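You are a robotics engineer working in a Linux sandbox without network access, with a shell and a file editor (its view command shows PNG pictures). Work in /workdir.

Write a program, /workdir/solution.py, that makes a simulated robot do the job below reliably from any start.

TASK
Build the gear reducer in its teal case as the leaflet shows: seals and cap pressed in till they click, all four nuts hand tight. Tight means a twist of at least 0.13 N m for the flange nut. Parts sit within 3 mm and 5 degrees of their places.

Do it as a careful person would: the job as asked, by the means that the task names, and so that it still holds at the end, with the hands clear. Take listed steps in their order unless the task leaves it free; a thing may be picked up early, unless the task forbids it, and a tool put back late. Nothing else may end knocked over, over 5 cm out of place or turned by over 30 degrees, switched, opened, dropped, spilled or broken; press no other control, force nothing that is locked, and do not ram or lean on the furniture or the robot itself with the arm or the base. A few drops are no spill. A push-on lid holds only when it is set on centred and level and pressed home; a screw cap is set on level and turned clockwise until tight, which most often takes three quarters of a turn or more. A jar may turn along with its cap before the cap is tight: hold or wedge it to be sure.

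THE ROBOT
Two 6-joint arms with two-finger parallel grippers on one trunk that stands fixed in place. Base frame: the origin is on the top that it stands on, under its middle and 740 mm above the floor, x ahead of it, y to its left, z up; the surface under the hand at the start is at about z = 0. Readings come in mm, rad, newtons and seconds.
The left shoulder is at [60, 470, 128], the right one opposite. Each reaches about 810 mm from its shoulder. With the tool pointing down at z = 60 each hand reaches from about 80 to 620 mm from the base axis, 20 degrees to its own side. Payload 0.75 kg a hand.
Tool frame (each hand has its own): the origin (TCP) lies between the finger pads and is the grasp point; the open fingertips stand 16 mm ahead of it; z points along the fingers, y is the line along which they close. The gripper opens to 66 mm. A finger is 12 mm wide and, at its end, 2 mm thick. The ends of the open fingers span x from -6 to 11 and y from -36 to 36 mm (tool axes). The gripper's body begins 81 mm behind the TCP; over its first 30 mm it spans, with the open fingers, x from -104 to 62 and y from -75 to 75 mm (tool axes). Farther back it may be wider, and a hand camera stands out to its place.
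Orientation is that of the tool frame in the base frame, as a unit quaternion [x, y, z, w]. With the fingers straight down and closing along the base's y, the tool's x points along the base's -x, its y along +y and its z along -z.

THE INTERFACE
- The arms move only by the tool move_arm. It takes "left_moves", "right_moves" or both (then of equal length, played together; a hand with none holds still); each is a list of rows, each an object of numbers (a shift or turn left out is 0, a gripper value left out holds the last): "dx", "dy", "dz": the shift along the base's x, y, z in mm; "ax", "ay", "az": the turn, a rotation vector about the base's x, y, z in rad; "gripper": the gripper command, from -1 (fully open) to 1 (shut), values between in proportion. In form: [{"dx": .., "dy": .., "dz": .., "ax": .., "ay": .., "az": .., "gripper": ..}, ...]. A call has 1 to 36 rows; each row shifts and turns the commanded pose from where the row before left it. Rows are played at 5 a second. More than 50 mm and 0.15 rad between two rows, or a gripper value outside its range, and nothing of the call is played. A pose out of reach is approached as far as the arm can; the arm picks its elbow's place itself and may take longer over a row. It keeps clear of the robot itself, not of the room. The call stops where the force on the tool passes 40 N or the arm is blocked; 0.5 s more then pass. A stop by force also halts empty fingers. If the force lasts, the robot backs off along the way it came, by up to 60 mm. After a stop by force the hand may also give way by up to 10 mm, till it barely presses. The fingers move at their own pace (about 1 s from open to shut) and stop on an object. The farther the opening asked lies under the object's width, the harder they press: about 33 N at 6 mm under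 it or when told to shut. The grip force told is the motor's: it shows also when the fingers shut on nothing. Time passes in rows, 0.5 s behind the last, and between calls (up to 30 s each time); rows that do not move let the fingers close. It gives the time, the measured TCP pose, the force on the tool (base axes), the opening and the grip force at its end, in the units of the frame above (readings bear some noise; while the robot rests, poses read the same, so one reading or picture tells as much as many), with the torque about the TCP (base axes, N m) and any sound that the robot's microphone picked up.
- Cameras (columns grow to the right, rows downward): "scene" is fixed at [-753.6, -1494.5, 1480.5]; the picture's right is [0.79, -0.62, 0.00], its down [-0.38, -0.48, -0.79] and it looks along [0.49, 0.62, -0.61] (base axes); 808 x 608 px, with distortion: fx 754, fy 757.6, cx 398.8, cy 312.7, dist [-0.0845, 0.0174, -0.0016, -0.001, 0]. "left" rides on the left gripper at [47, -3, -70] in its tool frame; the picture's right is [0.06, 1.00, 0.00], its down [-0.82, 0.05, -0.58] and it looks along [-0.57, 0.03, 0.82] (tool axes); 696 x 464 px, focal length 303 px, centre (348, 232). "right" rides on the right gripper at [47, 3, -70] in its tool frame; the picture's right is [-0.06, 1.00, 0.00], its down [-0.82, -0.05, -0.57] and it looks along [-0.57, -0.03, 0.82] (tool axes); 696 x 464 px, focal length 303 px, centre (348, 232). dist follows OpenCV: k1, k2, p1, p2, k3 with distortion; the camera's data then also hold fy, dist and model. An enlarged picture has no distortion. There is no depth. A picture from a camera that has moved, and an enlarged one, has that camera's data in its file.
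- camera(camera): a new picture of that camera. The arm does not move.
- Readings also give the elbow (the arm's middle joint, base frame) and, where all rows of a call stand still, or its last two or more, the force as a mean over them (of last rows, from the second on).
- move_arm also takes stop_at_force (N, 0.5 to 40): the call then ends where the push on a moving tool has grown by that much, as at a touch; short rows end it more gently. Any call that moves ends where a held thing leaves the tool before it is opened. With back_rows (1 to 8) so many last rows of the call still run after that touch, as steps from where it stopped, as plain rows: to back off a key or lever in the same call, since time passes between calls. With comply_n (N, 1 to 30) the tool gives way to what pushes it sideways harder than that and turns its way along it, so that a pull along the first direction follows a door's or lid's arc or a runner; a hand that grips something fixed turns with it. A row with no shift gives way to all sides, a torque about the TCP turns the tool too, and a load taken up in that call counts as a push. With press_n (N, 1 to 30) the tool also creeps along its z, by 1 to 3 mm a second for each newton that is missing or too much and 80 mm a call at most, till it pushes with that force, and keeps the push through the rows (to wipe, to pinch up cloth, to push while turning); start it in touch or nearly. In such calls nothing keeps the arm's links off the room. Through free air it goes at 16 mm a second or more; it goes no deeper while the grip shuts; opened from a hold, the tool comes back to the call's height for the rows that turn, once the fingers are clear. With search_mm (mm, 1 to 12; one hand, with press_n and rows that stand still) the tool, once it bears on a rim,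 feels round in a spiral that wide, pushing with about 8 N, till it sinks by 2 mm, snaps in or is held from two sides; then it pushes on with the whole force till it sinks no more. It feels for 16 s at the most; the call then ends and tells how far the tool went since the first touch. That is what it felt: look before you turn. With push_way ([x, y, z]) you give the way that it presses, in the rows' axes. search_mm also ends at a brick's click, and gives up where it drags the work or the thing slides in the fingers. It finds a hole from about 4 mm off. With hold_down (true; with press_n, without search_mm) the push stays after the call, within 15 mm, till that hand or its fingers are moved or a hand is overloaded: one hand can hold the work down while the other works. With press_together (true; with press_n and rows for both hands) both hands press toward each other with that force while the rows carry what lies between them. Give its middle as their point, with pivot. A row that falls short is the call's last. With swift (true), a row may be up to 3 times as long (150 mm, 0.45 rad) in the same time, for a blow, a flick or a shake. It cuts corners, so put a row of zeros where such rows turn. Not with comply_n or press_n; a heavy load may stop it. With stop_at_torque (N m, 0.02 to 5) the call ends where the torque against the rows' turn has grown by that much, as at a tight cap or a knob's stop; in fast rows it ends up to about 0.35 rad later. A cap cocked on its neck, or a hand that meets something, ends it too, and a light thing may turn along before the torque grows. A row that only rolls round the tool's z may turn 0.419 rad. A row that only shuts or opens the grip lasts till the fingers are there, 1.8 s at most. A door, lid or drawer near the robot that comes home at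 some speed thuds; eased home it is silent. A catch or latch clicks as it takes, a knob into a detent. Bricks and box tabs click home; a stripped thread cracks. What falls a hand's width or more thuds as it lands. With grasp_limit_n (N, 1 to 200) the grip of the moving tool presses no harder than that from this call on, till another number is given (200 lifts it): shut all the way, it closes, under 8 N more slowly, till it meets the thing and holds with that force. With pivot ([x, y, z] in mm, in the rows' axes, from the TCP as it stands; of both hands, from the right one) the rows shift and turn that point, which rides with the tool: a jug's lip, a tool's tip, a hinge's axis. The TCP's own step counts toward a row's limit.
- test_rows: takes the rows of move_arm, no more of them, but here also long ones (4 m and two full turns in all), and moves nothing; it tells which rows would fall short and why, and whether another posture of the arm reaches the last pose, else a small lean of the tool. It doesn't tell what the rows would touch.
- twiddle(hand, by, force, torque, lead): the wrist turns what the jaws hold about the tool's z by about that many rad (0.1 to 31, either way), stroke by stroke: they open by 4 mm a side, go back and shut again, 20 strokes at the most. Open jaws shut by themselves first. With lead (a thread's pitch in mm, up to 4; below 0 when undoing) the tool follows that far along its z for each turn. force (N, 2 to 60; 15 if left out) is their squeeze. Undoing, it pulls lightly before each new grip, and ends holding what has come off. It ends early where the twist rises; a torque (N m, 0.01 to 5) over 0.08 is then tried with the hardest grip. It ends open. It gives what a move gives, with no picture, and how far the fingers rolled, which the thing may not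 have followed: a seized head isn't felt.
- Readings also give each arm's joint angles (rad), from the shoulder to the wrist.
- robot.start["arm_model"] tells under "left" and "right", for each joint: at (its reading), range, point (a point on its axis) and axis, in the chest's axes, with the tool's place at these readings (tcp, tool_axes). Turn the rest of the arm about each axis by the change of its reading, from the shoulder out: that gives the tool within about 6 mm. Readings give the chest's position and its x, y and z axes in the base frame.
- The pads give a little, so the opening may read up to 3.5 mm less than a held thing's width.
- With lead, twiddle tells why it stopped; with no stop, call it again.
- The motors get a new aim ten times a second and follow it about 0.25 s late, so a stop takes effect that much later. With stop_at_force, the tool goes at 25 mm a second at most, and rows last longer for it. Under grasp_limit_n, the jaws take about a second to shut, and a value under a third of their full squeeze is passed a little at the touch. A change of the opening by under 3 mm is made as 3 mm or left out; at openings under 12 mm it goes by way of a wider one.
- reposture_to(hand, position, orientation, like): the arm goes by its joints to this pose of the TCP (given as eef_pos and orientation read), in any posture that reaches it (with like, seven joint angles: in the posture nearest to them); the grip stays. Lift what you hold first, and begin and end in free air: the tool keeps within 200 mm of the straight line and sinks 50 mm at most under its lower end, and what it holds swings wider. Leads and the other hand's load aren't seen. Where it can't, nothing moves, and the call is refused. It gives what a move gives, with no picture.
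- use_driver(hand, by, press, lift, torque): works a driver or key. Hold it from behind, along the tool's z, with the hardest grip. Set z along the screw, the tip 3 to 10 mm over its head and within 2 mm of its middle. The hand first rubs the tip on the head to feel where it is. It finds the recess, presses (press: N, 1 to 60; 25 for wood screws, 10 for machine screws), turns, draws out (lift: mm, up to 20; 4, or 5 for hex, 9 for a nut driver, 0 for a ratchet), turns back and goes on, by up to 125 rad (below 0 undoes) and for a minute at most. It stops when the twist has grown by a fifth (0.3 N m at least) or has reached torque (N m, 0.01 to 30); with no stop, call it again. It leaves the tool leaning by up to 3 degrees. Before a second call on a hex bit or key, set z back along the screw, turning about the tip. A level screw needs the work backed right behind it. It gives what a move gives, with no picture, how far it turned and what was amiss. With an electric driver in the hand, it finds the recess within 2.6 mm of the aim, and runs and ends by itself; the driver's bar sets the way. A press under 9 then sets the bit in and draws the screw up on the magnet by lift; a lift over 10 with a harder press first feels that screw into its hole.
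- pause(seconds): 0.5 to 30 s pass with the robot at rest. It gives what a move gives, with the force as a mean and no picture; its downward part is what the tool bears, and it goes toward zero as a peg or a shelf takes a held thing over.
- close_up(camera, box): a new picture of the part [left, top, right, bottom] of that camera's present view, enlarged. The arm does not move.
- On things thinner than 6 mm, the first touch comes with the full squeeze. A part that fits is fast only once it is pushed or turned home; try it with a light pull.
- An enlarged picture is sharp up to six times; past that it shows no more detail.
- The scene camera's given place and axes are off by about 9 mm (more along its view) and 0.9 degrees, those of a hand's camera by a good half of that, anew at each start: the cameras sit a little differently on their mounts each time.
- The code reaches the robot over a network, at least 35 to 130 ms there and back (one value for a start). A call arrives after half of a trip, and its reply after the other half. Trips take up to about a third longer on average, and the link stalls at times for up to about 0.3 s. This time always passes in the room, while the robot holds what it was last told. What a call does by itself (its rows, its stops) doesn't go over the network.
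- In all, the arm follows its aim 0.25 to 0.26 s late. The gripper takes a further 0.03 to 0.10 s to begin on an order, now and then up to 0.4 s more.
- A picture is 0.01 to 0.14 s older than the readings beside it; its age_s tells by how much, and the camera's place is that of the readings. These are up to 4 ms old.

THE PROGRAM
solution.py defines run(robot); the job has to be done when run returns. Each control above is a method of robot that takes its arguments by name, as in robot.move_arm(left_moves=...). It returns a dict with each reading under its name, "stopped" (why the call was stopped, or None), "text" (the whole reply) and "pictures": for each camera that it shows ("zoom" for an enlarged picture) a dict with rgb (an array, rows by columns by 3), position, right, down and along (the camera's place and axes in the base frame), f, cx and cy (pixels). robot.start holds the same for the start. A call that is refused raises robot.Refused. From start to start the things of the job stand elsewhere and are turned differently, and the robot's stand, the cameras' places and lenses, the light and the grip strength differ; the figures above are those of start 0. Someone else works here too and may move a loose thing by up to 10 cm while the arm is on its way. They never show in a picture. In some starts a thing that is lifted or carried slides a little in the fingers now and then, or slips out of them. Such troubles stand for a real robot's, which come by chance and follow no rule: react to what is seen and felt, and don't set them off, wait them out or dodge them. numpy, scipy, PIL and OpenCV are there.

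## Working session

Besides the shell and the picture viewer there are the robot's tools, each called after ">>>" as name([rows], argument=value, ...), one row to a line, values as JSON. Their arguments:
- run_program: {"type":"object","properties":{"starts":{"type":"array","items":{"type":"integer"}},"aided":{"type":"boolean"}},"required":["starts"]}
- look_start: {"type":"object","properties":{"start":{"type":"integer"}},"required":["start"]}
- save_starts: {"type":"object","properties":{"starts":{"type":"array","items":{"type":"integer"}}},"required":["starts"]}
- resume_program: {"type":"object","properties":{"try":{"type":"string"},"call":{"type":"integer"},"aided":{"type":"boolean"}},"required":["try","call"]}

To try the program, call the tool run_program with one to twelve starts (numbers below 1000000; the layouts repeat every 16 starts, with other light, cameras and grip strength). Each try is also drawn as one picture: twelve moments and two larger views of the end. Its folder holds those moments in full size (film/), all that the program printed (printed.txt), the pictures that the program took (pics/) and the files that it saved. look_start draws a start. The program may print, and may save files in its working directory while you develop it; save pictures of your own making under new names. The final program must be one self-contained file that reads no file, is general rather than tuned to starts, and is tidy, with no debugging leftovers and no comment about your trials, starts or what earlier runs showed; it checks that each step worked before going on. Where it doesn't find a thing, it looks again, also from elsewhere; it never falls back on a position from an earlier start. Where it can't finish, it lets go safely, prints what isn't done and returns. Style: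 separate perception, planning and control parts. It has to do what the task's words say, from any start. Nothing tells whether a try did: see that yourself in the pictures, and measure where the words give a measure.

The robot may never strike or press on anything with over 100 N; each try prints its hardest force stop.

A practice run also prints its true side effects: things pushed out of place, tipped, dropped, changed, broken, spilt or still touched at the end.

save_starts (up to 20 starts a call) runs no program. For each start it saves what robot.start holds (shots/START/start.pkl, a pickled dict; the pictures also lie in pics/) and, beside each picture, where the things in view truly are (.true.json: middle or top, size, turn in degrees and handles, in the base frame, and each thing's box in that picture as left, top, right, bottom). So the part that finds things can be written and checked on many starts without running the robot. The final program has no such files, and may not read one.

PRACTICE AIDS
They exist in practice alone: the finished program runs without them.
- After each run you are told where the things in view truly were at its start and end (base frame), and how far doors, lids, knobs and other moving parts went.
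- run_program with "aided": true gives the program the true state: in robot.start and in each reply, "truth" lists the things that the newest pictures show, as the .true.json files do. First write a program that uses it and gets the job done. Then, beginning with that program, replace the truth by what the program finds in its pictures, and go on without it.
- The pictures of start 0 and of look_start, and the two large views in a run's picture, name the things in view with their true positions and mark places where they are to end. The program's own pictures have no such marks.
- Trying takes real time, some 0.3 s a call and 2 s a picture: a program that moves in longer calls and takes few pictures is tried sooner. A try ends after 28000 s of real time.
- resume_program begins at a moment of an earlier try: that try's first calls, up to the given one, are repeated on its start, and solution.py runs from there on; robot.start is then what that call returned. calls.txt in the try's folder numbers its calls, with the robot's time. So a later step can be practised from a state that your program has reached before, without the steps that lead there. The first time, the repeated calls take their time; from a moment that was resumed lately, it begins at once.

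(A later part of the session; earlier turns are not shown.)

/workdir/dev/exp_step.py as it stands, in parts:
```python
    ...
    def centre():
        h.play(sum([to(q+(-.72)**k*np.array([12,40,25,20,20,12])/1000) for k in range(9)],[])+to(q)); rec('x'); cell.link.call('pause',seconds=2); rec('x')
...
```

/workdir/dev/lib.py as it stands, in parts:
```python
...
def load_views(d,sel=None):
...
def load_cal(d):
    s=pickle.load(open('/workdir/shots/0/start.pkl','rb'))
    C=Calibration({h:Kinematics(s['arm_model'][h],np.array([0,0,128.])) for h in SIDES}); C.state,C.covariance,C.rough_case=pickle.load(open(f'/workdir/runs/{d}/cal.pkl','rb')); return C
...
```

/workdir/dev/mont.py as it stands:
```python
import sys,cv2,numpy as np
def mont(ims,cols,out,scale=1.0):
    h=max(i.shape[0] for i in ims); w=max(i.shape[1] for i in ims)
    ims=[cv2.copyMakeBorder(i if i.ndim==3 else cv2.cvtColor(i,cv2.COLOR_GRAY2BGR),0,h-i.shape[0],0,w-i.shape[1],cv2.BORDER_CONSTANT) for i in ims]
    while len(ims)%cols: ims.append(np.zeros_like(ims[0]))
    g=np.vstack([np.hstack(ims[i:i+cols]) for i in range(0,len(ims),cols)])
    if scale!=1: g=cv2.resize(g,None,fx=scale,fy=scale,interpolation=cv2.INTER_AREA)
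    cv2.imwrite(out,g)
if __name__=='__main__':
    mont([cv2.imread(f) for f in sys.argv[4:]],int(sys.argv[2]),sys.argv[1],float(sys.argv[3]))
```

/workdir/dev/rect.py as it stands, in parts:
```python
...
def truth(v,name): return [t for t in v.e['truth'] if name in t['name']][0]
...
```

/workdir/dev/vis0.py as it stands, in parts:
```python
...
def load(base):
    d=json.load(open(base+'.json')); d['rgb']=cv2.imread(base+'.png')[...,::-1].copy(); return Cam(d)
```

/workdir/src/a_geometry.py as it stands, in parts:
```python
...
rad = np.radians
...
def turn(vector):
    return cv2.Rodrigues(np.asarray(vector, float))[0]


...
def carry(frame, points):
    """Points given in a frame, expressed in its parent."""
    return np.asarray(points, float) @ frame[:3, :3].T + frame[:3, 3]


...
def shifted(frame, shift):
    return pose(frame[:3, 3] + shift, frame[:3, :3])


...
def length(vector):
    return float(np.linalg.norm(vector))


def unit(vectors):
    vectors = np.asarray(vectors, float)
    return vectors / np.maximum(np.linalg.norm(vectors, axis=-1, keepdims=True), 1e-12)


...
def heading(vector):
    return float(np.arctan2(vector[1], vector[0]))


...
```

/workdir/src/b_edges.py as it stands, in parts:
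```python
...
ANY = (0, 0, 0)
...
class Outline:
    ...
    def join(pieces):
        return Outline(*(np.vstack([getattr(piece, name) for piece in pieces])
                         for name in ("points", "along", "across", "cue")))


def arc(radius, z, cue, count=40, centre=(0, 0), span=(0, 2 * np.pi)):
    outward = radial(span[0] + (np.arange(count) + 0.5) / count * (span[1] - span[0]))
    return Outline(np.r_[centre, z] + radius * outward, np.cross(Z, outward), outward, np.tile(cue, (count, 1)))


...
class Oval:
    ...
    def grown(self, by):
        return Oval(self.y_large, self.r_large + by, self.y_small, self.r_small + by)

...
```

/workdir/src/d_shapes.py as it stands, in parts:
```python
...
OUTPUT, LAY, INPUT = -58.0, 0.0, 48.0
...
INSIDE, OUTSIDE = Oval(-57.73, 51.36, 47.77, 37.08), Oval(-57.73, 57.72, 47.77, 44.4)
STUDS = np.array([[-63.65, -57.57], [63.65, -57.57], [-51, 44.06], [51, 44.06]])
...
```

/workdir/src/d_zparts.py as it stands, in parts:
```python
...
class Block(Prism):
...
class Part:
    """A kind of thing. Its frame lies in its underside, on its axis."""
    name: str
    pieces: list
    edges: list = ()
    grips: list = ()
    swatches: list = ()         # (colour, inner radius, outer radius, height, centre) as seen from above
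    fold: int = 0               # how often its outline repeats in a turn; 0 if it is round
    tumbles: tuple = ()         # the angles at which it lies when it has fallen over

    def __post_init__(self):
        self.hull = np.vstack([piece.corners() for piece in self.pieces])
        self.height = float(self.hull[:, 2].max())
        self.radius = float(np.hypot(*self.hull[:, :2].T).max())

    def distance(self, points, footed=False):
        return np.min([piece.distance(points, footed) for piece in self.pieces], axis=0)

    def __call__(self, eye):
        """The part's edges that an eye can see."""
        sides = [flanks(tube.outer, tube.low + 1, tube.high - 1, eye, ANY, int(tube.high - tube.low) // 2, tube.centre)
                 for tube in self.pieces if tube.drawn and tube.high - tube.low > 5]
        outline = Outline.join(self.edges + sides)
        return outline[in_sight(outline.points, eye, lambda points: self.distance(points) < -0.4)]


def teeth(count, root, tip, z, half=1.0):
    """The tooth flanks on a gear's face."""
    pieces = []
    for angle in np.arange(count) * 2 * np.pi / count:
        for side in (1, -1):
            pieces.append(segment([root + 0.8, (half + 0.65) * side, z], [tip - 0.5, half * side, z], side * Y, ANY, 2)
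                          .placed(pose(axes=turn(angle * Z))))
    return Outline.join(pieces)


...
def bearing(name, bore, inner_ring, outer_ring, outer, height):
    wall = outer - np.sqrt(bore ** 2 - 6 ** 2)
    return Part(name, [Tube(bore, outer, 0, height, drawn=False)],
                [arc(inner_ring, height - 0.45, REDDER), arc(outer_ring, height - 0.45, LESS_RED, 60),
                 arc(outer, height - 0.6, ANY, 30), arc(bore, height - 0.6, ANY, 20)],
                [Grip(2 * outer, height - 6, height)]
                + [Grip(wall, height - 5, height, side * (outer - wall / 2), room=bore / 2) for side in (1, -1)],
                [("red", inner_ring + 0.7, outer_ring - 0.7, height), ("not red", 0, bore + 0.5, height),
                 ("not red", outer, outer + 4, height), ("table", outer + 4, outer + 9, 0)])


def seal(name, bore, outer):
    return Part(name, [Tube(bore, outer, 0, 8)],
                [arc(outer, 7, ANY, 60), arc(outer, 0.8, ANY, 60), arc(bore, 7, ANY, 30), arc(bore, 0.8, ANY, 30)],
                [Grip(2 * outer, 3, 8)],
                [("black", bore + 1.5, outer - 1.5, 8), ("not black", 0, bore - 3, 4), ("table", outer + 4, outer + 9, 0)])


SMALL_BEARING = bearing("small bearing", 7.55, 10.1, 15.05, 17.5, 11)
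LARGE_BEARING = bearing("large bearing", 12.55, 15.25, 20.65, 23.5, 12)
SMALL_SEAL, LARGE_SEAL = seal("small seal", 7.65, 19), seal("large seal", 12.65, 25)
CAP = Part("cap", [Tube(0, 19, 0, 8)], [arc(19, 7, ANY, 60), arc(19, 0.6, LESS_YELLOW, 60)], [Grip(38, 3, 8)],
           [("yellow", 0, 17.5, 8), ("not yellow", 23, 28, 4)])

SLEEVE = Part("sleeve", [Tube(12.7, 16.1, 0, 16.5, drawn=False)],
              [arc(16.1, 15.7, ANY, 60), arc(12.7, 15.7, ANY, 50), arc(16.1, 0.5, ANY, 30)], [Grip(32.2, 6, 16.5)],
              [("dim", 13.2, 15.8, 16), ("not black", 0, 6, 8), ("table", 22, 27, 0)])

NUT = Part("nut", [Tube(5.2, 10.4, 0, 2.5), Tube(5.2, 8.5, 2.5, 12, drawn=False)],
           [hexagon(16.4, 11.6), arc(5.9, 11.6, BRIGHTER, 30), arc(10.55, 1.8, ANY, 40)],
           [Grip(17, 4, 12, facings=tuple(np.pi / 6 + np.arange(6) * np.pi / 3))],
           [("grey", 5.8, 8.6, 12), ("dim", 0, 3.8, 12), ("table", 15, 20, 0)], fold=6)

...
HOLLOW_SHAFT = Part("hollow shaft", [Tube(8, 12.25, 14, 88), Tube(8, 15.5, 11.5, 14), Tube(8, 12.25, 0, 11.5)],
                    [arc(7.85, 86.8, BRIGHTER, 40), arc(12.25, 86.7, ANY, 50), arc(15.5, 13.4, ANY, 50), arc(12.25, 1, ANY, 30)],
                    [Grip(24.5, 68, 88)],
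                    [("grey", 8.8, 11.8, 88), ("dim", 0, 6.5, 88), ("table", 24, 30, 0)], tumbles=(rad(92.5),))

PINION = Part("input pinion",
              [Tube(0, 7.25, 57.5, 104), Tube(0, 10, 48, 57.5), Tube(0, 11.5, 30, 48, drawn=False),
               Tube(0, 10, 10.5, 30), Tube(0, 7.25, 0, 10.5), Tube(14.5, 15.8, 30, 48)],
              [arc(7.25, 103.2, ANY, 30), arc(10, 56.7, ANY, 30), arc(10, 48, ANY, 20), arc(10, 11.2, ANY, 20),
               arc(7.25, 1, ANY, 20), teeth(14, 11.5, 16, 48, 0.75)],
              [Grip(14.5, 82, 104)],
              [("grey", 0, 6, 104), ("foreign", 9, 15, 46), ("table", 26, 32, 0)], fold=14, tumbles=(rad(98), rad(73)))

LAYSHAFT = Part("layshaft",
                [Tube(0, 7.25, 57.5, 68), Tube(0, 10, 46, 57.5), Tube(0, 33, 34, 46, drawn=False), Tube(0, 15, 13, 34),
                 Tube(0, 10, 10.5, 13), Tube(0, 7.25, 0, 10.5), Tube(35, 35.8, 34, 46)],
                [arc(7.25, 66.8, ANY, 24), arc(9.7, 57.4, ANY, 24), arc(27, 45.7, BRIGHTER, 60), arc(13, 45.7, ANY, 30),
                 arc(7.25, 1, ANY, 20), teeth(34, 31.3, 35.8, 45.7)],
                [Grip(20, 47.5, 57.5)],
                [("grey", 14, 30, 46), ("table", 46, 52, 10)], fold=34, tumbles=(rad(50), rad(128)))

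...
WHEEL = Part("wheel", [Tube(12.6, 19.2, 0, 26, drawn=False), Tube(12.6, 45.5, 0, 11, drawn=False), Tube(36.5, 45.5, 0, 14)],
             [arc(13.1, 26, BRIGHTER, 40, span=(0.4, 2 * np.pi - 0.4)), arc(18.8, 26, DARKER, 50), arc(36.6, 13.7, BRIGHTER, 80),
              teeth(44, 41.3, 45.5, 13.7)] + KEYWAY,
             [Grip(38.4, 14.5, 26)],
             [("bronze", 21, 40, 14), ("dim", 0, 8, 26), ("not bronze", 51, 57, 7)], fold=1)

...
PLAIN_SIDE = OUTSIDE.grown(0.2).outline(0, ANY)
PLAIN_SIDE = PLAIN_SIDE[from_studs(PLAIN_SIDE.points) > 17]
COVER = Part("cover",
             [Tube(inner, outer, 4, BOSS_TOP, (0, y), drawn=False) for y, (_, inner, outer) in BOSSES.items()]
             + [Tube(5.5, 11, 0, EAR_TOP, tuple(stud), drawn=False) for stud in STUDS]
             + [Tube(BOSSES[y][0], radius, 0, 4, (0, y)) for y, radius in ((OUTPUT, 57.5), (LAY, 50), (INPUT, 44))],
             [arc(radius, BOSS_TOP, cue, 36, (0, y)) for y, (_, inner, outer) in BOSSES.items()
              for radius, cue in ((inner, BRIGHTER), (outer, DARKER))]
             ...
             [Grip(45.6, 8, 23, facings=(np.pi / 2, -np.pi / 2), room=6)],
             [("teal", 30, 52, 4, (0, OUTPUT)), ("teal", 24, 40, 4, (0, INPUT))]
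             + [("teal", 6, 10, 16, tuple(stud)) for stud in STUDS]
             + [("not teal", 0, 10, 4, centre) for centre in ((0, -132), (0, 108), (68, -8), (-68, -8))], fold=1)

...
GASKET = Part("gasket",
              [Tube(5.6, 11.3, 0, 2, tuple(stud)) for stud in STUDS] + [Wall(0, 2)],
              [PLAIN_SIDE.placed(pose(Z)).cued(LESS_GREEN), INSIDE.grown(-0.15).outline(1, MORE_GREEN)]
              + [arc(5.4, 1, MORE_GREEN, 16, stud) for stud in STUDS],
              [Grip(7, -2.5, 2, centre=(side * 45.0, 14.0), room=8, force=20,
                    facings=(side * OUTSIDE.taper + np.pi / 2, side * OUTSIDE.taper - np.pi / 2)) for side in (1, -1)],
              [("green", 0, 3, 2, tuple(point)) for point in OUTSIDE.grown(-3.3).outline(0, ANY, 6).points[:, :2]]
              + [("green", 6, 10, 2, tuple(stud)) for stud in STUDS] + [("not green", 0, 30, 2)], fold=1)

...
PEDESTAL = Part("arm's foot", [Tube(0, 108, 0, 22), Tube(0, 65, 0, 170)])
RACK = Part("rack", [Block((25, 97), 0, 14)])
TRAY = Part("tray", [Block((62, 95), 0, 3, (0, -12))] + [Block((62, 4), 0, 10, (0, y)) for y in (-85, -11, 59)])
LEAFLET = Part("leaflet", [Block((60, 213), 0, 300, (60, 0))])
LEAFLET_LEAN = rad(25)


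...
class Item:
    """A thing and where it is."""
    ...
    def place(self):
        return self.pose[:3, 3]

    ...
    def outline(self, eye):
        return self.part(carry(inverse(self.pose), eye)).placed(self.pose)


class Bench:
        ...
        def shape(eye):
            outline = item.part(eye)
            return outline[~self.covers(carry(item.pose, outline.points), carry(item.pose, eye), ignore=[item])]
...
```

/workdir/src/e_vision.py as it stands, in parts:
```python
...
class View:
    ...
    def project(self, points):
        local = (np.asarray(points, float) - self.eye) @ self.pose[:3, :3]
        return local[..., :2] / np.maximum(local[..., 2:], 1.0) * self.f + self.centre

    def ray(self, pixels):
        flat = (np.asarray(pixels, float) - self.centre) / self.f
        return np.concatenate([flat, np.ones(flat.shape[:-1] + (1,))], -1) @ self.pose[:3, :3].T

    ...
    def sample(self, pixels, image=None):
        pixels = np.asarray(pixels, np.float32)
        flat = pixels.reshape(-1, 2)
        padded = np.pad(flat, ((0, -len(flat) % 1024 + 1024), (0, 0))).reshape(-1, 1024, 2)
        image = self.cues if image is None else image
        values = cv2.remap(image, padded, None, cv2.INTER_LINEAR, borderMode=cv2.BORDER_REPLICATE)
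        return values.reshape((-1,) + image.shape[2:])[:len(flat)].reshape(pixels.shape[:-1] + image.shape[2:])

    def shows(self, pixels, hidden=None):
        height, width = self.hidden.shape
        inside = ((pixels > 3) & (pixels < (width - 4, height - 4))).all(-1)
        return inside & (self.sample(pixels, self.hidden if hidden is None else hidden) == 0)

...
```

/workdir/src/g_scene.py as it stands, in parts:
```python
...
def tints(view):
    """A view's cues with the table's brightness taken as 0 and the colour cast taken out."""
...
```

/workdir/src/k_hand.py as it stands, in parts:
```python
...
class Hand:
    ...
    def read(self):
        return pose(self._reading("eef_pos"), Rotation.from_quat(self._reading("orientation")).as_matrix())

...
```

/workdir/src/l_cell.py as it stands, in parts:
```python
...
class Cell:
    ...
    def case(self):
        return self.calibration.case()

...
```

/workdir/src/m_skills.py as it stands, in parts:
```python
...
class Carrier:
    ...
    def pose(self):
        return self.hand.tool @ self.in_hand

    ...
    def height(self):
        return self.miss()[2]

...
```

View /workdir/pics/a.png

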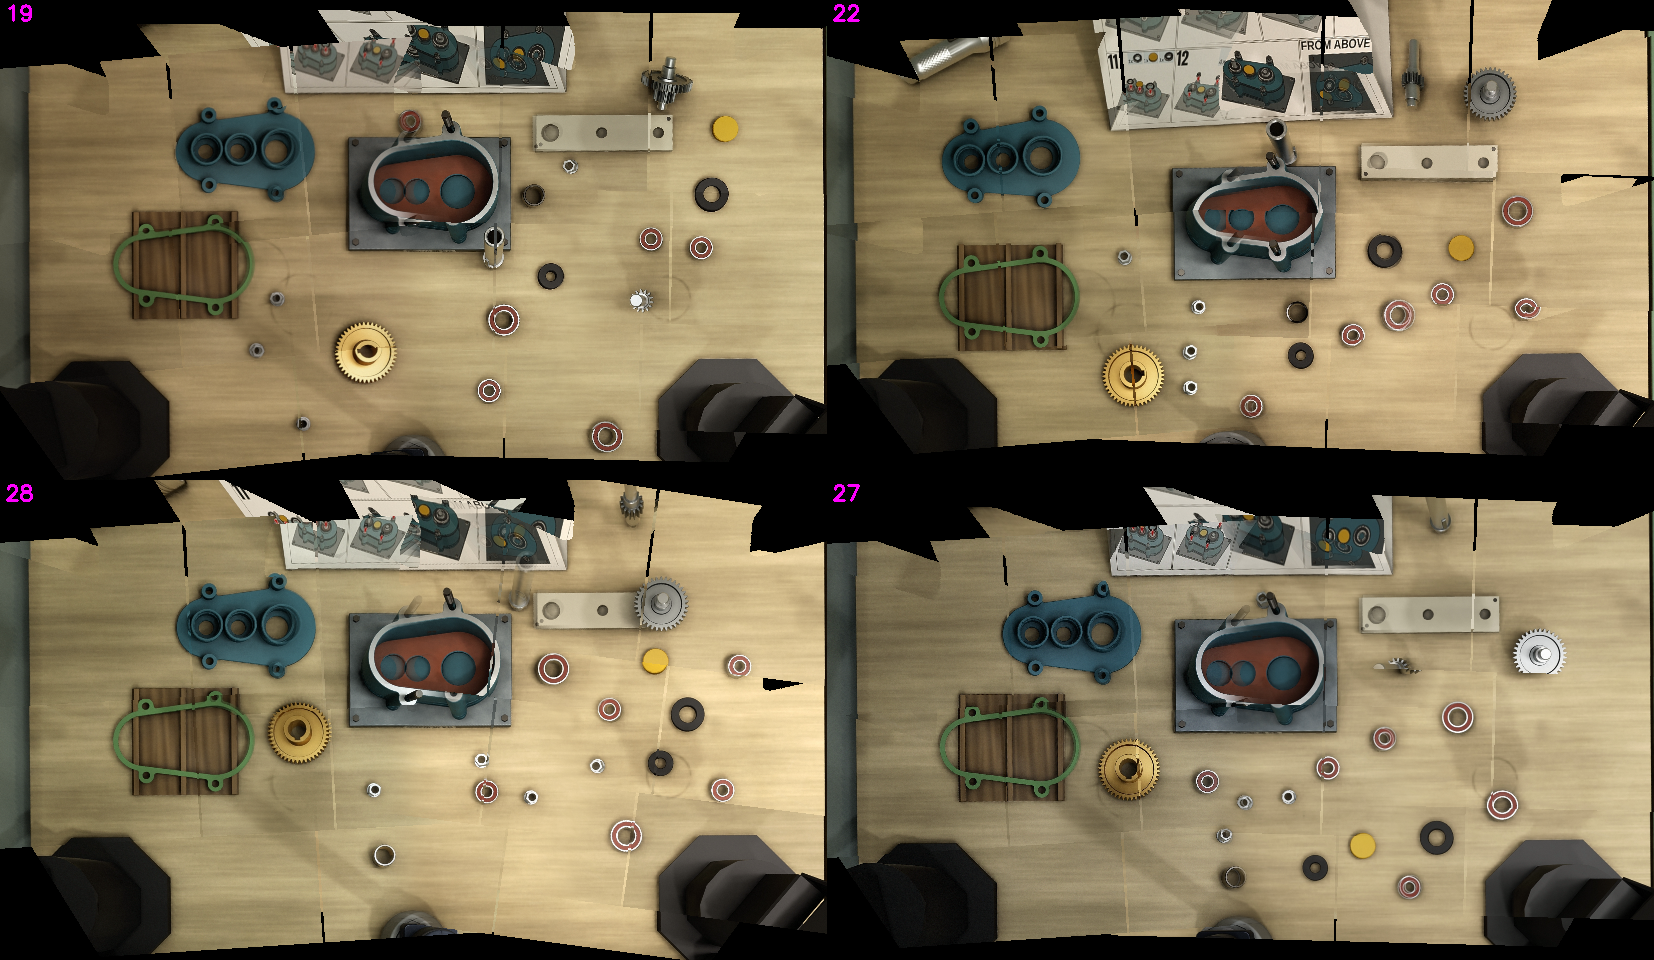

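```bash
cd /workdir; cat >> dev/lib.py <<'EOF'
NAMES={'small ball bearing':SMALL_BEARING,'large ball bearing':LARGE_BEARING,'small oil seal':SMALL_SEAL,'large oil seal':LARGE_SEAL,'blind cap':CAP,'spacer sleeve':SLEEVE,'hollow output shaft':HOLLOW_SHAFT,'input pinion shaft':PINION,'layshaft gear':LAYSHAFT,'bronze output wheel':WHEEL,'green gasket':GASKET,'gear case cover':COVER,'flange nut':NUT}
def true_items(d):
    L=[]
    for (n,c),t in pickle.load(open(f'/workdir/runs/{d}/truth.pkl','rb')).items():
        p=NAMES.get(n)
        if p is None or any(i.part is p and length(i.t['centre'][:2]-np.array(c[:2]))<20 for i in L): continue
        F=pose([c[0],c[1],t['foot_top_z'][0]],turn(Z*rad(t['yaw']+(90 if p in (GASKET,COVER) else -90))))
        L.append(Item(p,F@pose([0,12*(p in (GASKET,COVER)),0]))); L[-1].t=t
    return L
def sweep_views(d):
    C=load_cal(d); V=load_views(d,lambda e:e['n']<=10 or 14<=e['n']<=25)
    return C,[C.place(v) for v in V]
EOF
cat > dev/t_col.py <<'EOF'
exec(open('/workdir/dev/lib.py').read())
Zs={SMALL_BEARING:[(12.5,11),(8.8,11),(3,0)],LARGE_BEARING:[(18,12)],SMALL_SEAL:[(13,8)],LARGE_SEAL:[(19,8)],CAP:[(10,8)],SLEEVE:[(14.4,16),(10,10),(3,3)],HOLLOW_SHAFT:[(10,88),(4,88),(4,50),(4,20)],PINION:[(3,104),(13.5,48),(3,75),(3,20)],LAYSHAFT:[(20,46),(33,46)],WHEEL:[(28,12),(16,26)],NUT:[(7.2,12),(2,12),(9.8,2)],COVER:[(50,4)]}
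D={}
for d in sorted(glob.glob('/workdir/runs/028_*')):
    d=d.split('/')[-1]; C,V=sweep_views(d); T=[tints(v) for v in V]; I=true_items(d)
    B=[cv2.GaussianBlur(np.abs(t-cv2.GaussianBlur(t,(0,0),3)).sum(-1),(0,0),2.5) for t in T]
    def add(k,P):
        for v,t,b in zip(V,T,B):
            px=v.project(P); ok=v.shows(px)&(unit(v.eye-P)[:,2]>0.85)
            if ok.any(): D.setdefault(k,[]).append(np.c_[v.sample(px[ok],t),v.sample(px[ok],b)])
    for i in I:
        if i.t['tilt']>10: continue
        for r,z in Zs.get(i.part,[]): add((i.part.name,r,z),carry(i.pose,arc(r,z,ANY,12,(0,-58) if i.part is COVER else (0,0)).points))
        if i.part is GASKET: add('gasket',carry(i.pose,OUTSIDE.grown(-3.3).outline(2,ANY,6).points)); add('tray',carry(i.pose,arc(20,-7,ANY,12).points))
        if i.part in (NUT,CAP,PINION): add('around '+i.part.name,carry(i.pose,arc(i.part.radius+9,0,ANY,12).points))
    add('rack',carry(C.case(),[[92+a,-268+b,12] for a in (-10,10) for b in (-40,40)]))
    add('plate',carry(C.case(),[[a,b,8] for a in (-70,70) for b in (-110,90)]))
    add('leaflet',carry(C.case(),[[156,b,8] for b in range(-150,150,30)]))
    print(d,len(I),[round(float(np.median(v.cues[...,0]-t[...,0])),2) for v,t in zip(V,T)][::3],(V[0].cues-T[0])[0,0,1:],(V[-1].cues-T[-1])[0,0,1:])
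for k,v in D.items():
    v=np.vstack(v); print('%-28s'%str(k),*[np.percentile(v[:,j],[5,25,50,75,95]) for j in range(4)])
EOF
python dev/t_col.py
```

```text
028_start16 19 [5.09, 4.98, 5.15, 4.9, 5.21, 5.04, 5.21, 5.02] [-0.04 -0.09] [-0.02 -0.08]
028_start17 17 [4.99, 4.8, 5.06, 4.75, 5.13, 4.93, 5.08, 5.05] [-0.04 -0.06] [ 0.   -0.03]
028_start18 18 [5.04, 4.94, 5.08, 4.85, 5.12, 5.06, 5.24, 5.09] [ 0.01 -0.03] [ 0.01 -0.03]
028_start19 19 [4.84, 4.82, 4.97, 4.77, 5.2, 4.96, 5.19, 4.94] [ 0.02 -0.02] [-0.01 -0.02]
028_start20 18 [5.22, 5.09, 5.21, 4.91, 5.11, 4.99, 5.19, 5.01] [-0.08 -0.09] [-0.   -0.04]
028_start21 18 [4.95, 4.85, 5.04, 4.84, 5.17, 5.01, 5.15, 4.95] [ 0.02 -0.02] [-0.02 -0.03]
028_start22 16 [4.91, 4.87, 5.0, 4.75, 5.23, 5.06, 5.19, 4.96] [-0.02 -0.02] [ 0.02 -0.02]
028_start23 18 [5.15, 5.0, 5.11, 4.9, 5.26, 5.09, 5.22, 5.09] [-0.03 -0.06] [-0.02 -0.05]
028_start24 17 [5.04, 4.86, 5.11, 4.86, 5.19, 5.02, 5.18, 4.98] [-0.02 -0.06] [ 0.02 -0.03]
028_start26 16 [5.24, 4.96, 5.27, 4.9, 5.27, 5.21, 5.32, 5.14] [-0.02 -0.06] [-0.01 -0.05]
028_start27 18 [4.97, 4.8, 5.04, 4.78, 5.18, 5.03, 5.23, 5.01] [-0.04 -0.09] [-0.02 -0.07]
028_start28 18 [5.02, 4.89, 5.1, 4.84, 5.3, 5.13, 5.35, 5.06] [-0.04 -0.04] [-0.   -0.03]
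('small bearing', 12.5, 11)  [-0.83 -0.65 -0.48 -0.17  0.27] [0.04 0.12 0.36 0.59 0.73] [0.08 0.14 0.2  0.25 0.36] [0.13 0.28 0.33 0.38 0.46]
('small bearing', 8.8, 11)   [-0.94 -0.7  -0.55 -0.11  0.33] [0.03 0.09 0.16 0.53 0.71] [0.07 0.12 0.2  0.27 0.38] [0.1  0.26 0.35 0.42 0.5 ]
('small bearing', 3, 0)      [-1.12 -0.83 -0.67 -0.37  0.28] [0.04 0.12 0.16 0.19 0.69] [0.07 0.15 0.27 0.35 0.38] [0.05 0.14 0.3  0.41 0.5 ]
('large bearing', 18, 12)    [-0.79 -0.68 -0.5  -0.17  0.26] [0.04 0.14 0.41 0.62 0.74] [0.08 0.15 0.21 0.27 0.35] [0.1  0.25 0.31 0.36 0.43]
('hollow shaft', 10, 88)     [-2.03 -1.16 -0.26  0.    0.37] [0.01 0.04 0.06 0.13 0.15] [0.06 0.12 0.2  0.31 0.37] [0.04 0.11 0.23 0.33 0.48]
('hollow shaft', 4, 88)      [-2.33 -2.17 -1.92 -0.54  0.25] [0.01 0.03 0.1  0.14 0.17] [0.08 0.11 0.17 0.28 0.35] [0.07 0.14 0.29 0.41 0.49]
('hollow shaft', 4, 50)      [-1.04 -0.36 -0.29 -0.23  0.28] [0.02 0.12 0.14 0.15 0.16] [0.06 0.31 0.37 0.38 0.42] [0.01 0.02 0.03 0.07 0.34]
('hollow shaft', 4, 20)      [-0.63 -0.36 -0.27 -0.21 -0.09] [0.03 0.1  0.12 0.14 0.15] [0.1  0.26 0.32 0.35 0.39] [0.01 0.02 0.03 0.06 0.15]
('input pinion', 3, 104)     [-0.28 -0.    0.23  0.4   0.55] [0.01 0.02 0.03 0.04 0.1 ] [0.04 0.06 0.1  0.12 0.26] [0.   0.02 0.05 0.12 0.22]
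('input pinion', 13.5, 48)   [-1.13 -0.58 -0.26 -0.05  0.31] [0.02 0.04 0.1  0.14 0.16] [0.07 0.12 0.27 0.35 0.39] [0.02 0.1  0.19 0.31 0.44]
('input pinion', 3, 75)      [-0.43 -0.31 -0.17  0.22  0.46] [0.01 0.04 0.09 0.13 0.14] [0.05 0.12 0.25 0.33 0.37] [0.01 0.02 0.04 0.12 0.22]
('input pinion', 3, 20)      [-1.12 -0.72 -0.41 -0.22  0.4 ] [0.01 0.04 0.08 0.13 0.16] [0.07 0.12 0.2  0.34 0.41] [0.06 0.13 0.19 0.27 0.37]
around input pinion          [-0.58 -0.24 -0.11 -0.01  0.12] [0.03 0.12 0.14 0.15 0.16] [0.1  0.31 0.33 0.35 0.39] [0.01 0.01 0.02 0.03 0.24]
('layshaft', 20, 46)         [-0.83 -0.4  -0.26 -0.07  0.37] [-0.01  0.01  0.02  0.03  0.04] [0.08 0.1  0.11 0.12 0.14] [0.01 0.01 0.03 0.08 0.2 ]
('layshaft', 33, 46)         [-1.18 -0.79 -0.38 -0.2   0.15] [-0.01  0.03  0.07  0.14  0.17] [0.09 0.11 0.22 0.33 0.4 ] [0.03 0.11 0.18 0.29 0.37]
('wheel', 28, 12)            [-0.47 -0.19  0.07  0.2   0.32] [0.05 0.15 0.2  0.26 0.3 ] [0.38 0.53 0.61 0.7  0.77] [0.01 0.01 0.02 0.05 0.17]
('wheel', 16, 26)            [-1.44 -0.52 -0.13  0.18  0.33] [0.05 0.16 0.23 0.27 0.44] [0.36 0.49 0.6  0.7  0.96] [0.08 0.14 0.22 0.36 0.54]
('sleeve', 14.4, 16)         [-1.25 -0.92 -0.65 -0.24  0.22] [0.05 0.11 0.14 0.17 0.21] [0.1  0.21 0.32 0.36 0.47] [0.03 0.12 0.2  0.28 0.44]
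('sleeve', 10, 10)           [-1.54 -1.07 -0.82 -0.6  -0.24] [0.07 0.14 0.16 0.18 0.23] [0.14 0.32 0.35 0.39 0.5 ] [0.04 0.09 0.14 0.2  0.43]
('sleeve', 3, 3)             [-1.44 -0.95 -0.81 -0.67 -0.5 ] [0.1  0.15 0.16 0.17 0.19] [0.18 0.33 0.34 0.36 0.38] [0.03 0.04 0.05 0.12 0.32]
gasket                       [-1.2  -0.51 -0.38 -0.26 -0.2 ] [-0.3  -0.28 -0.26 -0.16  0.24] [0.37 0.46 0.49 0.51 0.55] [0.06 0.1  0.14 0.21 0.37]
tray                         [-1.28 -0.69 -0.54 -0.38 -0.26] [0.22 0.23 0.24 0.26 0.3 ] [0.34 0.37 0.4  0.42 0.49] [0.02 0.04 0.06 0.09 0.29]
('cover', 50, 4)             [-1.41 -0.59 -0.46 -0.38 -0.32] [-0.49 -0.45 -0.4  -0.34 -0.29] [-0.09 -0.07 -0.04 -0.02  0.  ] [0.01 0.02 0.03 0.1  0.25]
('small seal', 13, 8)        [-1.57 -1.16 -1.04 -0.97 -0.28] [0.03 0.06 0.07 0.08 0.16] [0.08 0.11 0.12 0.14 0.33] [0.03 0.04 0.07 0.18 0.41]
('cap', 10, 8)               [-0.32 -0.27 -0.24 -0.16 -0.1 ] [0.19 0.2  0.21 0.23 0.24] [0.89 0.95 1.08 1.17 1.29] [0.01 0.01 0.02 0.02 0.15]
around cap                   [-0.33 -0.12 -0.03  0.03  0.11] [0.11 0.12 0.14 0.15 0.16] [0.3  0.33 0.34 0.35 0.38] [0.01 0.01 0.02 0.03 0.11]
('large seal', 19, 8)        [-1.72 -1.2  -1.1  -1.01 -0.79] [0.03 0.06 0.07 0.09 0.16] [0.09 0.11 0.12 0.14 0.33] [0.02 0.04 0.07 0.16 0.42]
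('nut', 7.2, 12)             [-1.14 -0.46 -0.12  0.1   0.41] [0.01 0.03 0.06 0.12 0.15] [0.05 0.09 0.16 0.29 0.35] [0.06 0.17 0.24 0.31 0.41]
('nut', 2, 12)               [-1.62 -1.27 -0.85 -0.2   0.34] [0.01 0.05 0.12 0.16 0.21] [0.06 0.13 0.29 0.34 0.42] [0.14 0.24 0.31 0.38 0.45]
('nut', 9.8, 2)              [-0.89 -0.29 -0.11  0.01  0.38] [0.01 0.03 0.09 0.13 0.15] [0.05 0.11 0.23 0.32 0.35] [0.02 0.1  0.18 0.26 0.36]
around nut                   [-0.26 -0.1  -0.03  0.05  0.16] [0.11 0.12 0.13 0.14 0.15] [0.29 0.31 0.33 0.34 0.36] [0.01 0.01 0.02 0.02 0.09]
rack                         [0.01 0.09 0.12 0.24 0.33] [0.04 0.05 0.06 0.07 0.08] [0.15 0.18 0.2  0.21 0.22] [0.   0.01 0.01 0.01 0.01]
plate                        [-0.6  -0.45 -0.33 -0.2  -0.09] [-0.04 -0.03 -0.02 -0.01 -0.  ] [0.04 0.06 0.07 0.08 0.08] [0.01 0.02 0.02 0.03 0.05]
leaflet                      [-0.53  0.12  0.21  0.31  0.36] [0.04 0.04 0.05 0.06 0.15] [0.11 0.11 0.13 0.16 0.35] [0.04 0.08 0.1  0.18 0.28]
```

```bash
cd /workdir; python - <<'EOF'
def sub(f,a,b):
    s=open(f).read(); assert a in s,(f,a); open(f,'w').write(s.replace(a,b,1))
f='src/d_zparts.py'
sub(f,'''    swatches: list = ()         # (colour, inner radius, outer radius, height, centre) as seen from above
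''','''    swatches: list = ()         # (colour, points) as seen from above
''')
sub(f,'''def teeth(count''','''def ring(radius, z, centre=(0, 0)):
    return arc(radius, z, ANY, 12, centre).points


def grid(xs, ys, z):
    return np.array([[x, y, z] for x in xs for y in ys], float)


def teeth(count''')
sub(f,'''                [("red", inner_ring + 0.7, outer_ring - 0.7, height), ("not red", 0, bore + 0.5, height),
                 ("not red", outer, outer + 4, height), ("table", outer + 4, outer + 9, 0)])''',
'''                [("red", ring((inner_ring + outer_ring) / 2, height)), ("not red", ring(bore - 3, height)),
                 ("table", ring(outer + 9, 0))])''')
sub(f,'''[("black", bore + 1.5, outer - 1.5, 8), ("not black", 0, bore - 3, 4), ("table", outer + 4, outer + 9, 0)])''',
'''[("black", ring(outer - 5, 8)), ("not black", ring(bore - 5, 4)), ("table", ring(outer + 7, 0))])''')
sub(f,'''[("yellow", 0, 17.5, 8), ("not yellow", 23, 28, 4)])''','''[("yellow", ring(14, 8)), ("not rough", ring(5, 8)), ("table", ring(26, 0))])''')
sub(f,'''[("dim", 13.2, 15.8, 16), ("not black", 0, 6, 8), ("table", 22, 27, 0)])''','''[("rough", ring(14.5, 14)), ("dim", ring(7, 8)), ("not rough", ring(2, 8)), ("table", ring(26, 0))])''')
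sub(f,'''[("grey", 5.8, 8.6, 12), ("dim", 0, 3.8, 12), ("table", 15, 20, 0)], fold=6)''','''[("grey", ring(7, 12)), ("rough", ring(5, 12)), ("dim", ring(1.5, 12)), ("table", ring(19, 0))], fold=6)''')
sub(f,'''[("grey", 8.8, 11.8, 88), ("dim", 0, 6.5, 88), ("table", 24, 30, 0)], tumbles''','''[("rough", ring(9, 88)), ("grey", ring(10, 88)), ("dim", ring(3, 88)), ("not table", ring(5, 70)), ("not table", ring(14, 12))],
                    tumbles''')
sub(f,'''[("grey", 0, 6, 104), ("foreign", 9, 15, 46), ("table", 26, 32, 0)], fold=14, tumbles=(rad(98), rad(73)))''',
'''[("grey", ring(3, 104)), ("rough", ring(12, 42)), ("not table", ring(3, 70)), ("not rough", ring(27, 42))],
              fold=14, tumbles=(rad(98),))''')
sub(f,'''[("grey", 14, 30, 46), ("table", 46, 52, 10)], fold=34, tumbles=(rad(50), rad(128)))''','''[("grey", ring(21, 46)), ("rough", ring(34, 44)), ("table", ring(50, 30))], fold=34, tumbles=(rad(50),))''')
sub(f,'''[("bronze", 21, 40, 14), ("dim", 0, 8, 26), ("not bronze", 51, 57, 7)], fold=1)''','''[("bronze", ring(29, 12)), ("rough", ring(43, 12)), ("dim", ring(5, 20)), ("table", ring(56, 0))], fold=1)''')
sub(f,'''             [("teal", 30, 52, 4, (0, OUTPUT)), ("teal", 24, 40, 4, (0, INPUT))]
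             + [("teal", 6, 10, 16, tuple(stud)) for stud in STUDS]
             + [("not teal", 0, 10, 4, centre) for centre in ((0, -132), (0, 108), (68, -8), (-68, -8))], fold=1)''',
'''             [("teal", OUTSIDE.grown(-6).outline(4, ANY, 4).points), ("not teal", PLAIN_SIDE.points[::6] * (1.15, 1.07, 1)),
              ("teal", np.vstack([ring(8, 14, stud)[::2] for stud in STUDS]))], fold=1)''')
sub(f,'''              [("green", 0, 3, 2, tuple(point)) for point in OUTSIDE.grown(-3.3).outline(0, ANY, 6).points[:, :2]]
              + [("green", 6, 10, 2, tuple(stud)) for stud in STUDS] + [("not green", 0, 30, 2)], fold=1)''',
'''              [("green", OUTSIDE.grown(-3.3).outline(10, ANY, 6).points), ("not green", ring(25, 10)),
               ("green", np.vstack([ring(8, 10, stud)[::2] for stud in STUDS]))], fold=1)''')
sub(f,'''RACK = Part("rack", [Block((25, 97), 0, 14)])''','''RACK = Part("rack", [Block((27, 103), 0, 14)], fold=2,
            swatches=[("pale", grid((-18, 18), range(-90, 91, 20), 12)), ("not pale", grid((-34, 34), range(-90, 91, 20), 12)),
                      ("not pale", grid((-15, 0, 15), (-112, 112), 12))])''')
sub(f,'''LEAFLET = Part("leaflet", [Block((60, 213), 0, 300, (60, 0))])
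LEAFLET_LEAN = rad(25)
''','''LEAFLET = Part("leaflet", [Block((60, 213), 0, 20 + 40 * k, (60 + 18 * k, 0)) for k in range(7)], fold=1,
               swatches=[("pale", grid((4,), range(-200, 201, 25), 6)), ("not table", grid((20, 40), range(-200, 201, 50), 30)),
                         ("table", grid((-8,), range(-200, 201, 25), 0)), ("table", grid((0, 12), (-226, 226), 0))])
''')
sub(f,'''    def __call__(self, eye):
''','''    def resting(self, tilt, spin):
        """The part's pose on the table, with its top fallen by this tilt towards this direction."""
        axes = turn(spin * Z) @ turn(tilt * Y)
        return pose(-(self.hull @ axes[2]).min() * Z, axes)

    def __call__(self, eye):
''')
EOF
cat > src/g_survey.py <<'EOF'

# ======================================================================================
# PERCEPTION: finding the things on the bench
# ======================================================================================


def ramp(values, zero, one):
    return np.clip((values - zero) / (one - zero), 0, 1)


def colour_maps(view):
    """How much each pixel of a view is of each colour, from 0 to 255."""
    tint = tints(view)
    light, red, yellow = np.moveaxis(tint, -1, 0)
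    rough = cv2.GaussianBlur(abs(tint - cv2.GaussianBlur(tint, (0, 0), 3)).sum(-1), (0, 0), 2.5)
    maps = {"table": ramp(abs(red - 0.135), 0.09, 0.05) * ramp(abs(yellow - 0.335), 0.14, 0.08)
            * ramp(light, -0.9, -0.6) * ramp(rough, 0.16, 0.08),
            "red": cv2.dilate(ramp(red, 0.28, 0.45), np.ones((5, 5))),
            "green": cv2.dilate(ramp(red, -0.05, -0.18) * ramp(yellow, 0.25, 0.38), np.ones((5, 5))),
            "grey": cv2.dilate(ramp(yellow, 0.26, 0.16) * ramp(abs(red - 0.04), 0.14, 0.08) * ramp(light, -1.1, -0.7), np.ones((3, 3))),
            "yellow": ramp(yellow, 0.65, 0.85),
            "bronze": ramp(yellow, 0.38, 0.5) * ramp(red, -0.05, 0.05) * ramp(light, -0.8, -0.5),
            "teal": ramp(red, -0.15, -0.3) * ramp(yellow, 0.25, 0.1),
            "black": ramp(light, -0.6, -0.9) * ramp(yellow, 0.28, 0.2),
            "dim": ramp(light, -0.35, -0.75),
            "pale": ramp(yellow, 0.29, 0.23) * ramp(abs(red - 0.05), 0.08, 0.05) * ramp(light, -0.35, -0.15),
            "rough": ramp(rough, 0.07, 0.2)}
    return {name: cv2.pyrDown((255 * values).astype(np.uint8)) for name, values in maps.items()}


class Chart:
    """The bench as seen from straight above, put together from many views, for any height."""
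    CORNER, CELL, SHAPE = np.array([0.0, -620.0]), 2.0, (620, 370)

    def __init__(self, views):
        self.views, self.layers = views, {}
        self.colours = [colour_maps(view) for view in views]
        self.weights = []
        for view in views:
            pixels = np.stack(np.meshgrid(*(np.arange(0, size, 2) for size in view.hidden.shape[::-1])), -1)
            self.weights.append((view.shows(pixels) * np.maximum(-unit(view.ray(pixels))[..., 2], 0) ** 10).astype(np.float32))

    def place(self, cell):
        return np.r_[self.CORNER + self.CELL * np.asarray(cell), 0]

    def layer(self, colour, z):
        """How much of a colour lies on the level z. A half stands for what no view shows."""
        z = 8 * round(z / 8)
        if (colour, z) not in self.layers:
            total, weight = np.full(self.SHAPE, 0.0005, np.float32), np.full(self.SHAPE, 0.001, np.float32)
            for view, colours, weights in zip(self.views, self.colours, self.weights):
                lens = np.array([[view.f, 0, view.centre[0]], [0, view.f, view.centre[1]], [0, 0, 2]])
                warp = lens @ view.pose[:3, :3].T @ np.c_[self.CELL * X, self.CELL * Y, self.place((0, 0)) + z * Z - view.eye]
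                both = cv2.warpPerspective(np.dstack([weights * colours[colour] / 255, weights]), warp, self.SHAPE[::-1],
                                           flags=cv2.INTER_LINEAR | cv2.WARP_INVERSE_MAP)
                total, weight = total + both[..., 0], weight + both[..., 1]
            self.layers[colour, z] = (255 * total / weight).astype(np.uint8)
        return self.layers[colour, z]

    def match(self, swatches):
        """How well swatches fit at each cell, from 0 to 1."""
        score = 1.0
        for colour, points in swatches:
            total = np.zeros(self.SHAPE, np.float32)
            for point in points:
                slide = np.float32([[1, 0, -round(point[0] / self.CELL)], [0, 1, -round(point[1] / self.CELL)]])
                total += cv2.warpAffine(self.layer(colour.split()[-1], point[2]), slide, self.SHAPE[::-1],
                                        flags=cv2.INTER_NEAREST, borderValue=128)
            share = total / (255 * len(points))
            score = score * (0.05 + 0.95 * (1 - share if colour.startswith("not") else share))
        return score ** (1 / len(swatches))

    def proposals(self, part, tilt, count):
        """The places where a part's colours fit best, as (score, pose)."""
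        spins = rad(np.arange(0, 360 / (1 if tilt else part.fold), 12 if tilt else 6)) if tilt or part.fold in (1, 2) and part is not WHEEL else [0.0]
        best, best_spin = np.zeros(self.SHAPE, np.float32), np.zeros(self.SHAPE)
        for spin in spins:
            frame = part.resting(tilt, spin)
            score = self.match([(colour, carry(frame, points)) for colour, points in (fallen_swatches(part, tilt) if tilt else part.swatches)])
            best_spin[score > best], best = spin, np.maximum(best, score)
        rows, columns = np.nonzero(best >= cv2.dilate(best, np.ones((15, 15))))
        order = np.argsort(-best[rows, columns])[:count]
        return [(float(best[row, column]), shifted(part.resting(tilt, best_spin[row, column]), self.place((column, row))))
                for row, column in zip(rows[order], columns[order])]


def fallen_swatches(part, tilt):
    """A shaft that lies on its side covers the table along its axis and leaves it bare beside it."""
    heights = np.linspace(4, part.height - 4, 12)
    radii = [max(tube.outer for tube in part.pieces if tube.low - 3 <= z <= tube.high + 3) for z in heights]
    flanks_ = np.array([[0, side * radius, z] for z, radius in zip(heights, radii) for side in (1, -1)])
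    return [("not table", np.vstack([heights[:, None] * Z, flanks_ * (1, 0.7, 1)])), ("rough", flanks_ * (1, 0.9, 1)),
            ("table", np.vstack([flanks_ + 11 * np.sign(flanks_) * Y, [-14 * Z, (part.height + 14) * Z]]))]
EOF
cat > dev/t_surv.py <<'EOF'
exec(open('/workdir/dev/lib.py').read())
COUNT={LARGE_BEARING:2,SMALL_BEARING:4,NUT:4}
for s in sys.argv[1:]:
    d='028_start'+s; C,V=sweep_views(d); I=true_items(d); t0=time.time(); ch=Chart(V); print('==',s)
    for p in list(NAMES.values())+[RACK,LEAFLET]:
        for tilt in (0,)+tuple(p.tumbles if any(i.part is p and i.t['tilt']>10 for i in I) else ()):
            t1=time.time(); P=ch.proposals(p,tilt,COUNT.get(p,1)+2); o=[]
            for sc,F in P:
                c=carry(F,p.height/2*Z)[:2]; near=min(I,key=lambda i:length(i.place[:2]-c)); e=length(near.place[:2]-c)
                o.append('%.2f%s'%(sc,'*%d'%e if near.part is p and e<25 else '(%s)'%(near.part.name[:7] if e<25 else '%d,%d,%d'%(*c,np.degrees(heading(F[:3,0]))))))
            print('%-13s %s'%(p.name,'T' if tilt else ' '),' '.join(o))
    print(round(time.time()-t0,1))
EOF
python dev/t_surv.py 19 22 27
```

```text
== 19
small bearing   0.99*1 0.99*1 0.99*1 0.85*2 0.71(large b) 0.70(large b)
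large bearing   0.99*3 0.98*2 0.67(24,-262,0) 0.66(cap)
small seal      0.99*1 0.69(large s) 0.68(604,468,0)
large seal      0.96*1 0.67(36,362,0) 0.67(74,362,0)
cap             0.99*1 0.66(602,462,0) 0.65(672,-478,0)
sleeve          0.96*2 0.94(small b) 0.92(small b)
hollow shaft    0.91*1 0.90(586,-30,0) 0.89(578,-64,0)
input pinion    0.93*3 0.86(layshaf) 0.85(356,4,0)
layshaft        0.63(580,164,0) 0.62(562,158,0) 0.60(566,-94,0)
layshaft      T 0.83*11 0.82*2 0.80*9
wheel           0.88*1 0.58(56,-616,0) 0.57(654,390,0)
gasket          1.00*3 1.00*2 0.73*24
cover           0.99*3 0.83*23 0.72(500,272,54)
nut             0.97*2 0.97*3 0.96(450,-236,0) 0.96*2 0.77(large b) 0.77(large b)
rack            1.00(496,-288,0) 1.00(496,-290,0) 1.00(498,-286,0)
leaflet         0.99(564,-12,0) 0.86(558,38,0) 0.81(558,88,0)
6.6
== 22
small bearing   0.99*7 0.98*9 0.98*8 0.84*8 0.70(large b) 0.70(large b)
large bearing   0.99*7 0.99*8 0.69(small b) 0.65(430,-618,0)
small seal      0.93*9 0.71(input p) 0.71(sleeve)
large seal      0.95*7 0.67(80,360,0) 0.66(46,354,0)
cap             0.99*8 0.65(708,-336,0) 0.63(660,324,0)
sleeve          0.90*7 0.87(small b) 0.81(small b)
hollow shaft    0.93(532,-14,0) 0.93*6 0.90(296,-52,0)
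input pinion    0.90(542,150,0) 0.89(540,72,0) 0.88(538,-350,0)
input pinion  T 0.74(382,-616,0) 0.73(206,-614,0) 0.73(596,-614,0)
layshaft        0.95*7 0.64(516,172,0) 0.62(626,388,0)
wheel           0.96*3 0.57(66,-614,0) 0.56(672,-504,0)
gasket          1.00*4 0.73*22 0.59(298,336,-54)
cover           0.92*6 0.80*16 0.72(434,318,-126)
nut             0.97(172,78,0) 0.96(118,76,0) 0.95(240,64,0) 0.94(312,174,0) 0.79(440,-132,0) 0.77(small b)
rack            1.00(452,-280,0) 1.00(454,-280,0) 1.00(452,-284,0)
leaflet         0.89(516,-20,0) 0.80(514,-74,6) 0.76(484,-182,180)
6.2
== 27
small bearing   1.00*3 0.99*4 0.99*4 0.99*3 0.71(large b) 0.70(large b)
large bearing   0.98*5 0.98*4 0.66(592,450,0) 0.64(652,-370,0)
small seal      0.99*3 0.70(large s) 0.68(32,-366,0)
large seal      0.99*2 0.67(604,452,0) 0.66(662,-462,0)
cap             1.00*4 0.65(600,454,0) 0.64(658,-464,0)
sleeve          0.95*5 0.94(small b) 0.87(small b)
hollow shaft    0.90(352,38,0) 0.90(334,-70,0) 0.89(576,-84,0)
input pinion    0.87(layshaf) 0.85(598,-36,0) 0.85(420,-420,0)
layshaft        0.95*4 0.67(560,168,0) 0.67(560,152,0)
wheel           0.96*6 0.57(648,426,0) 0.57(666,-522,0)
gasket          1.00*7 0.73*24 0.60(256,336,54)
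cover           0.99*7 0.82*24 0.72*22
nut             0.95*5 0.94(216,-6,0) 0.94*5 0.81(518,-34,0) 0.76(330,-134,0) 0.75(330,92,0)
rack            1.00(496,-286,0) 1.00(500,-284,0) 1.00(498,-282,0)
leaflet         0.99(560,-14,0) 0.87(556,42,0) 0.85(556,-74,0)
5.5
```

```bash
cd /workdir; grep -n 'wheel\|key\|KEY' runs/020_start9/notes.txt | cut -c1-150 | head -12; rm -f pics/a.png; python dev/show.py 020_start9 68-71,72-75,78 3 0.8
```

```text
97: 148  234 c178 p70 key [(np.float64(0.136), -176), (np.float64(0.133), -178), (np.float64(0.292), 0)]
98: 149  235 c180 p71 KEY 0.30000000000000004 89.95166285191749
100: 150  235 c180 p71 PLAN wheel [221. 192.   0.] left 0.0 [ -8. 170. 170.] 29.15502201446026
101: 154  245 c183 p72 sight wheel 0.52 [-0.03 -0.47 -0.65  0.03  0.11  0.26]
102: 155  248 c186 p73 sight wheel 0.5 [-0.24 -0.16 -0.77 -0.06  0.1  -0.05]
135: 210  300 c224 p84 INSPECT wheel 0.71 234 [-0.08  0.29  0.62  0.   -0.46  0.48]
136: 210  300 c224 p84 TRUTH bronze output wheel [ -0. -57.] t0 y90.0 z[32.0, 58.0]
440:1100  773 c595 p205 TRUTH small ball bearing [-0. -0.] t0 y-83.0 z[76.0, 87.0]; small ball bearing [-0. 48.] t0 y-112.0 z[17.0, 28.0]; large ball 
9
```

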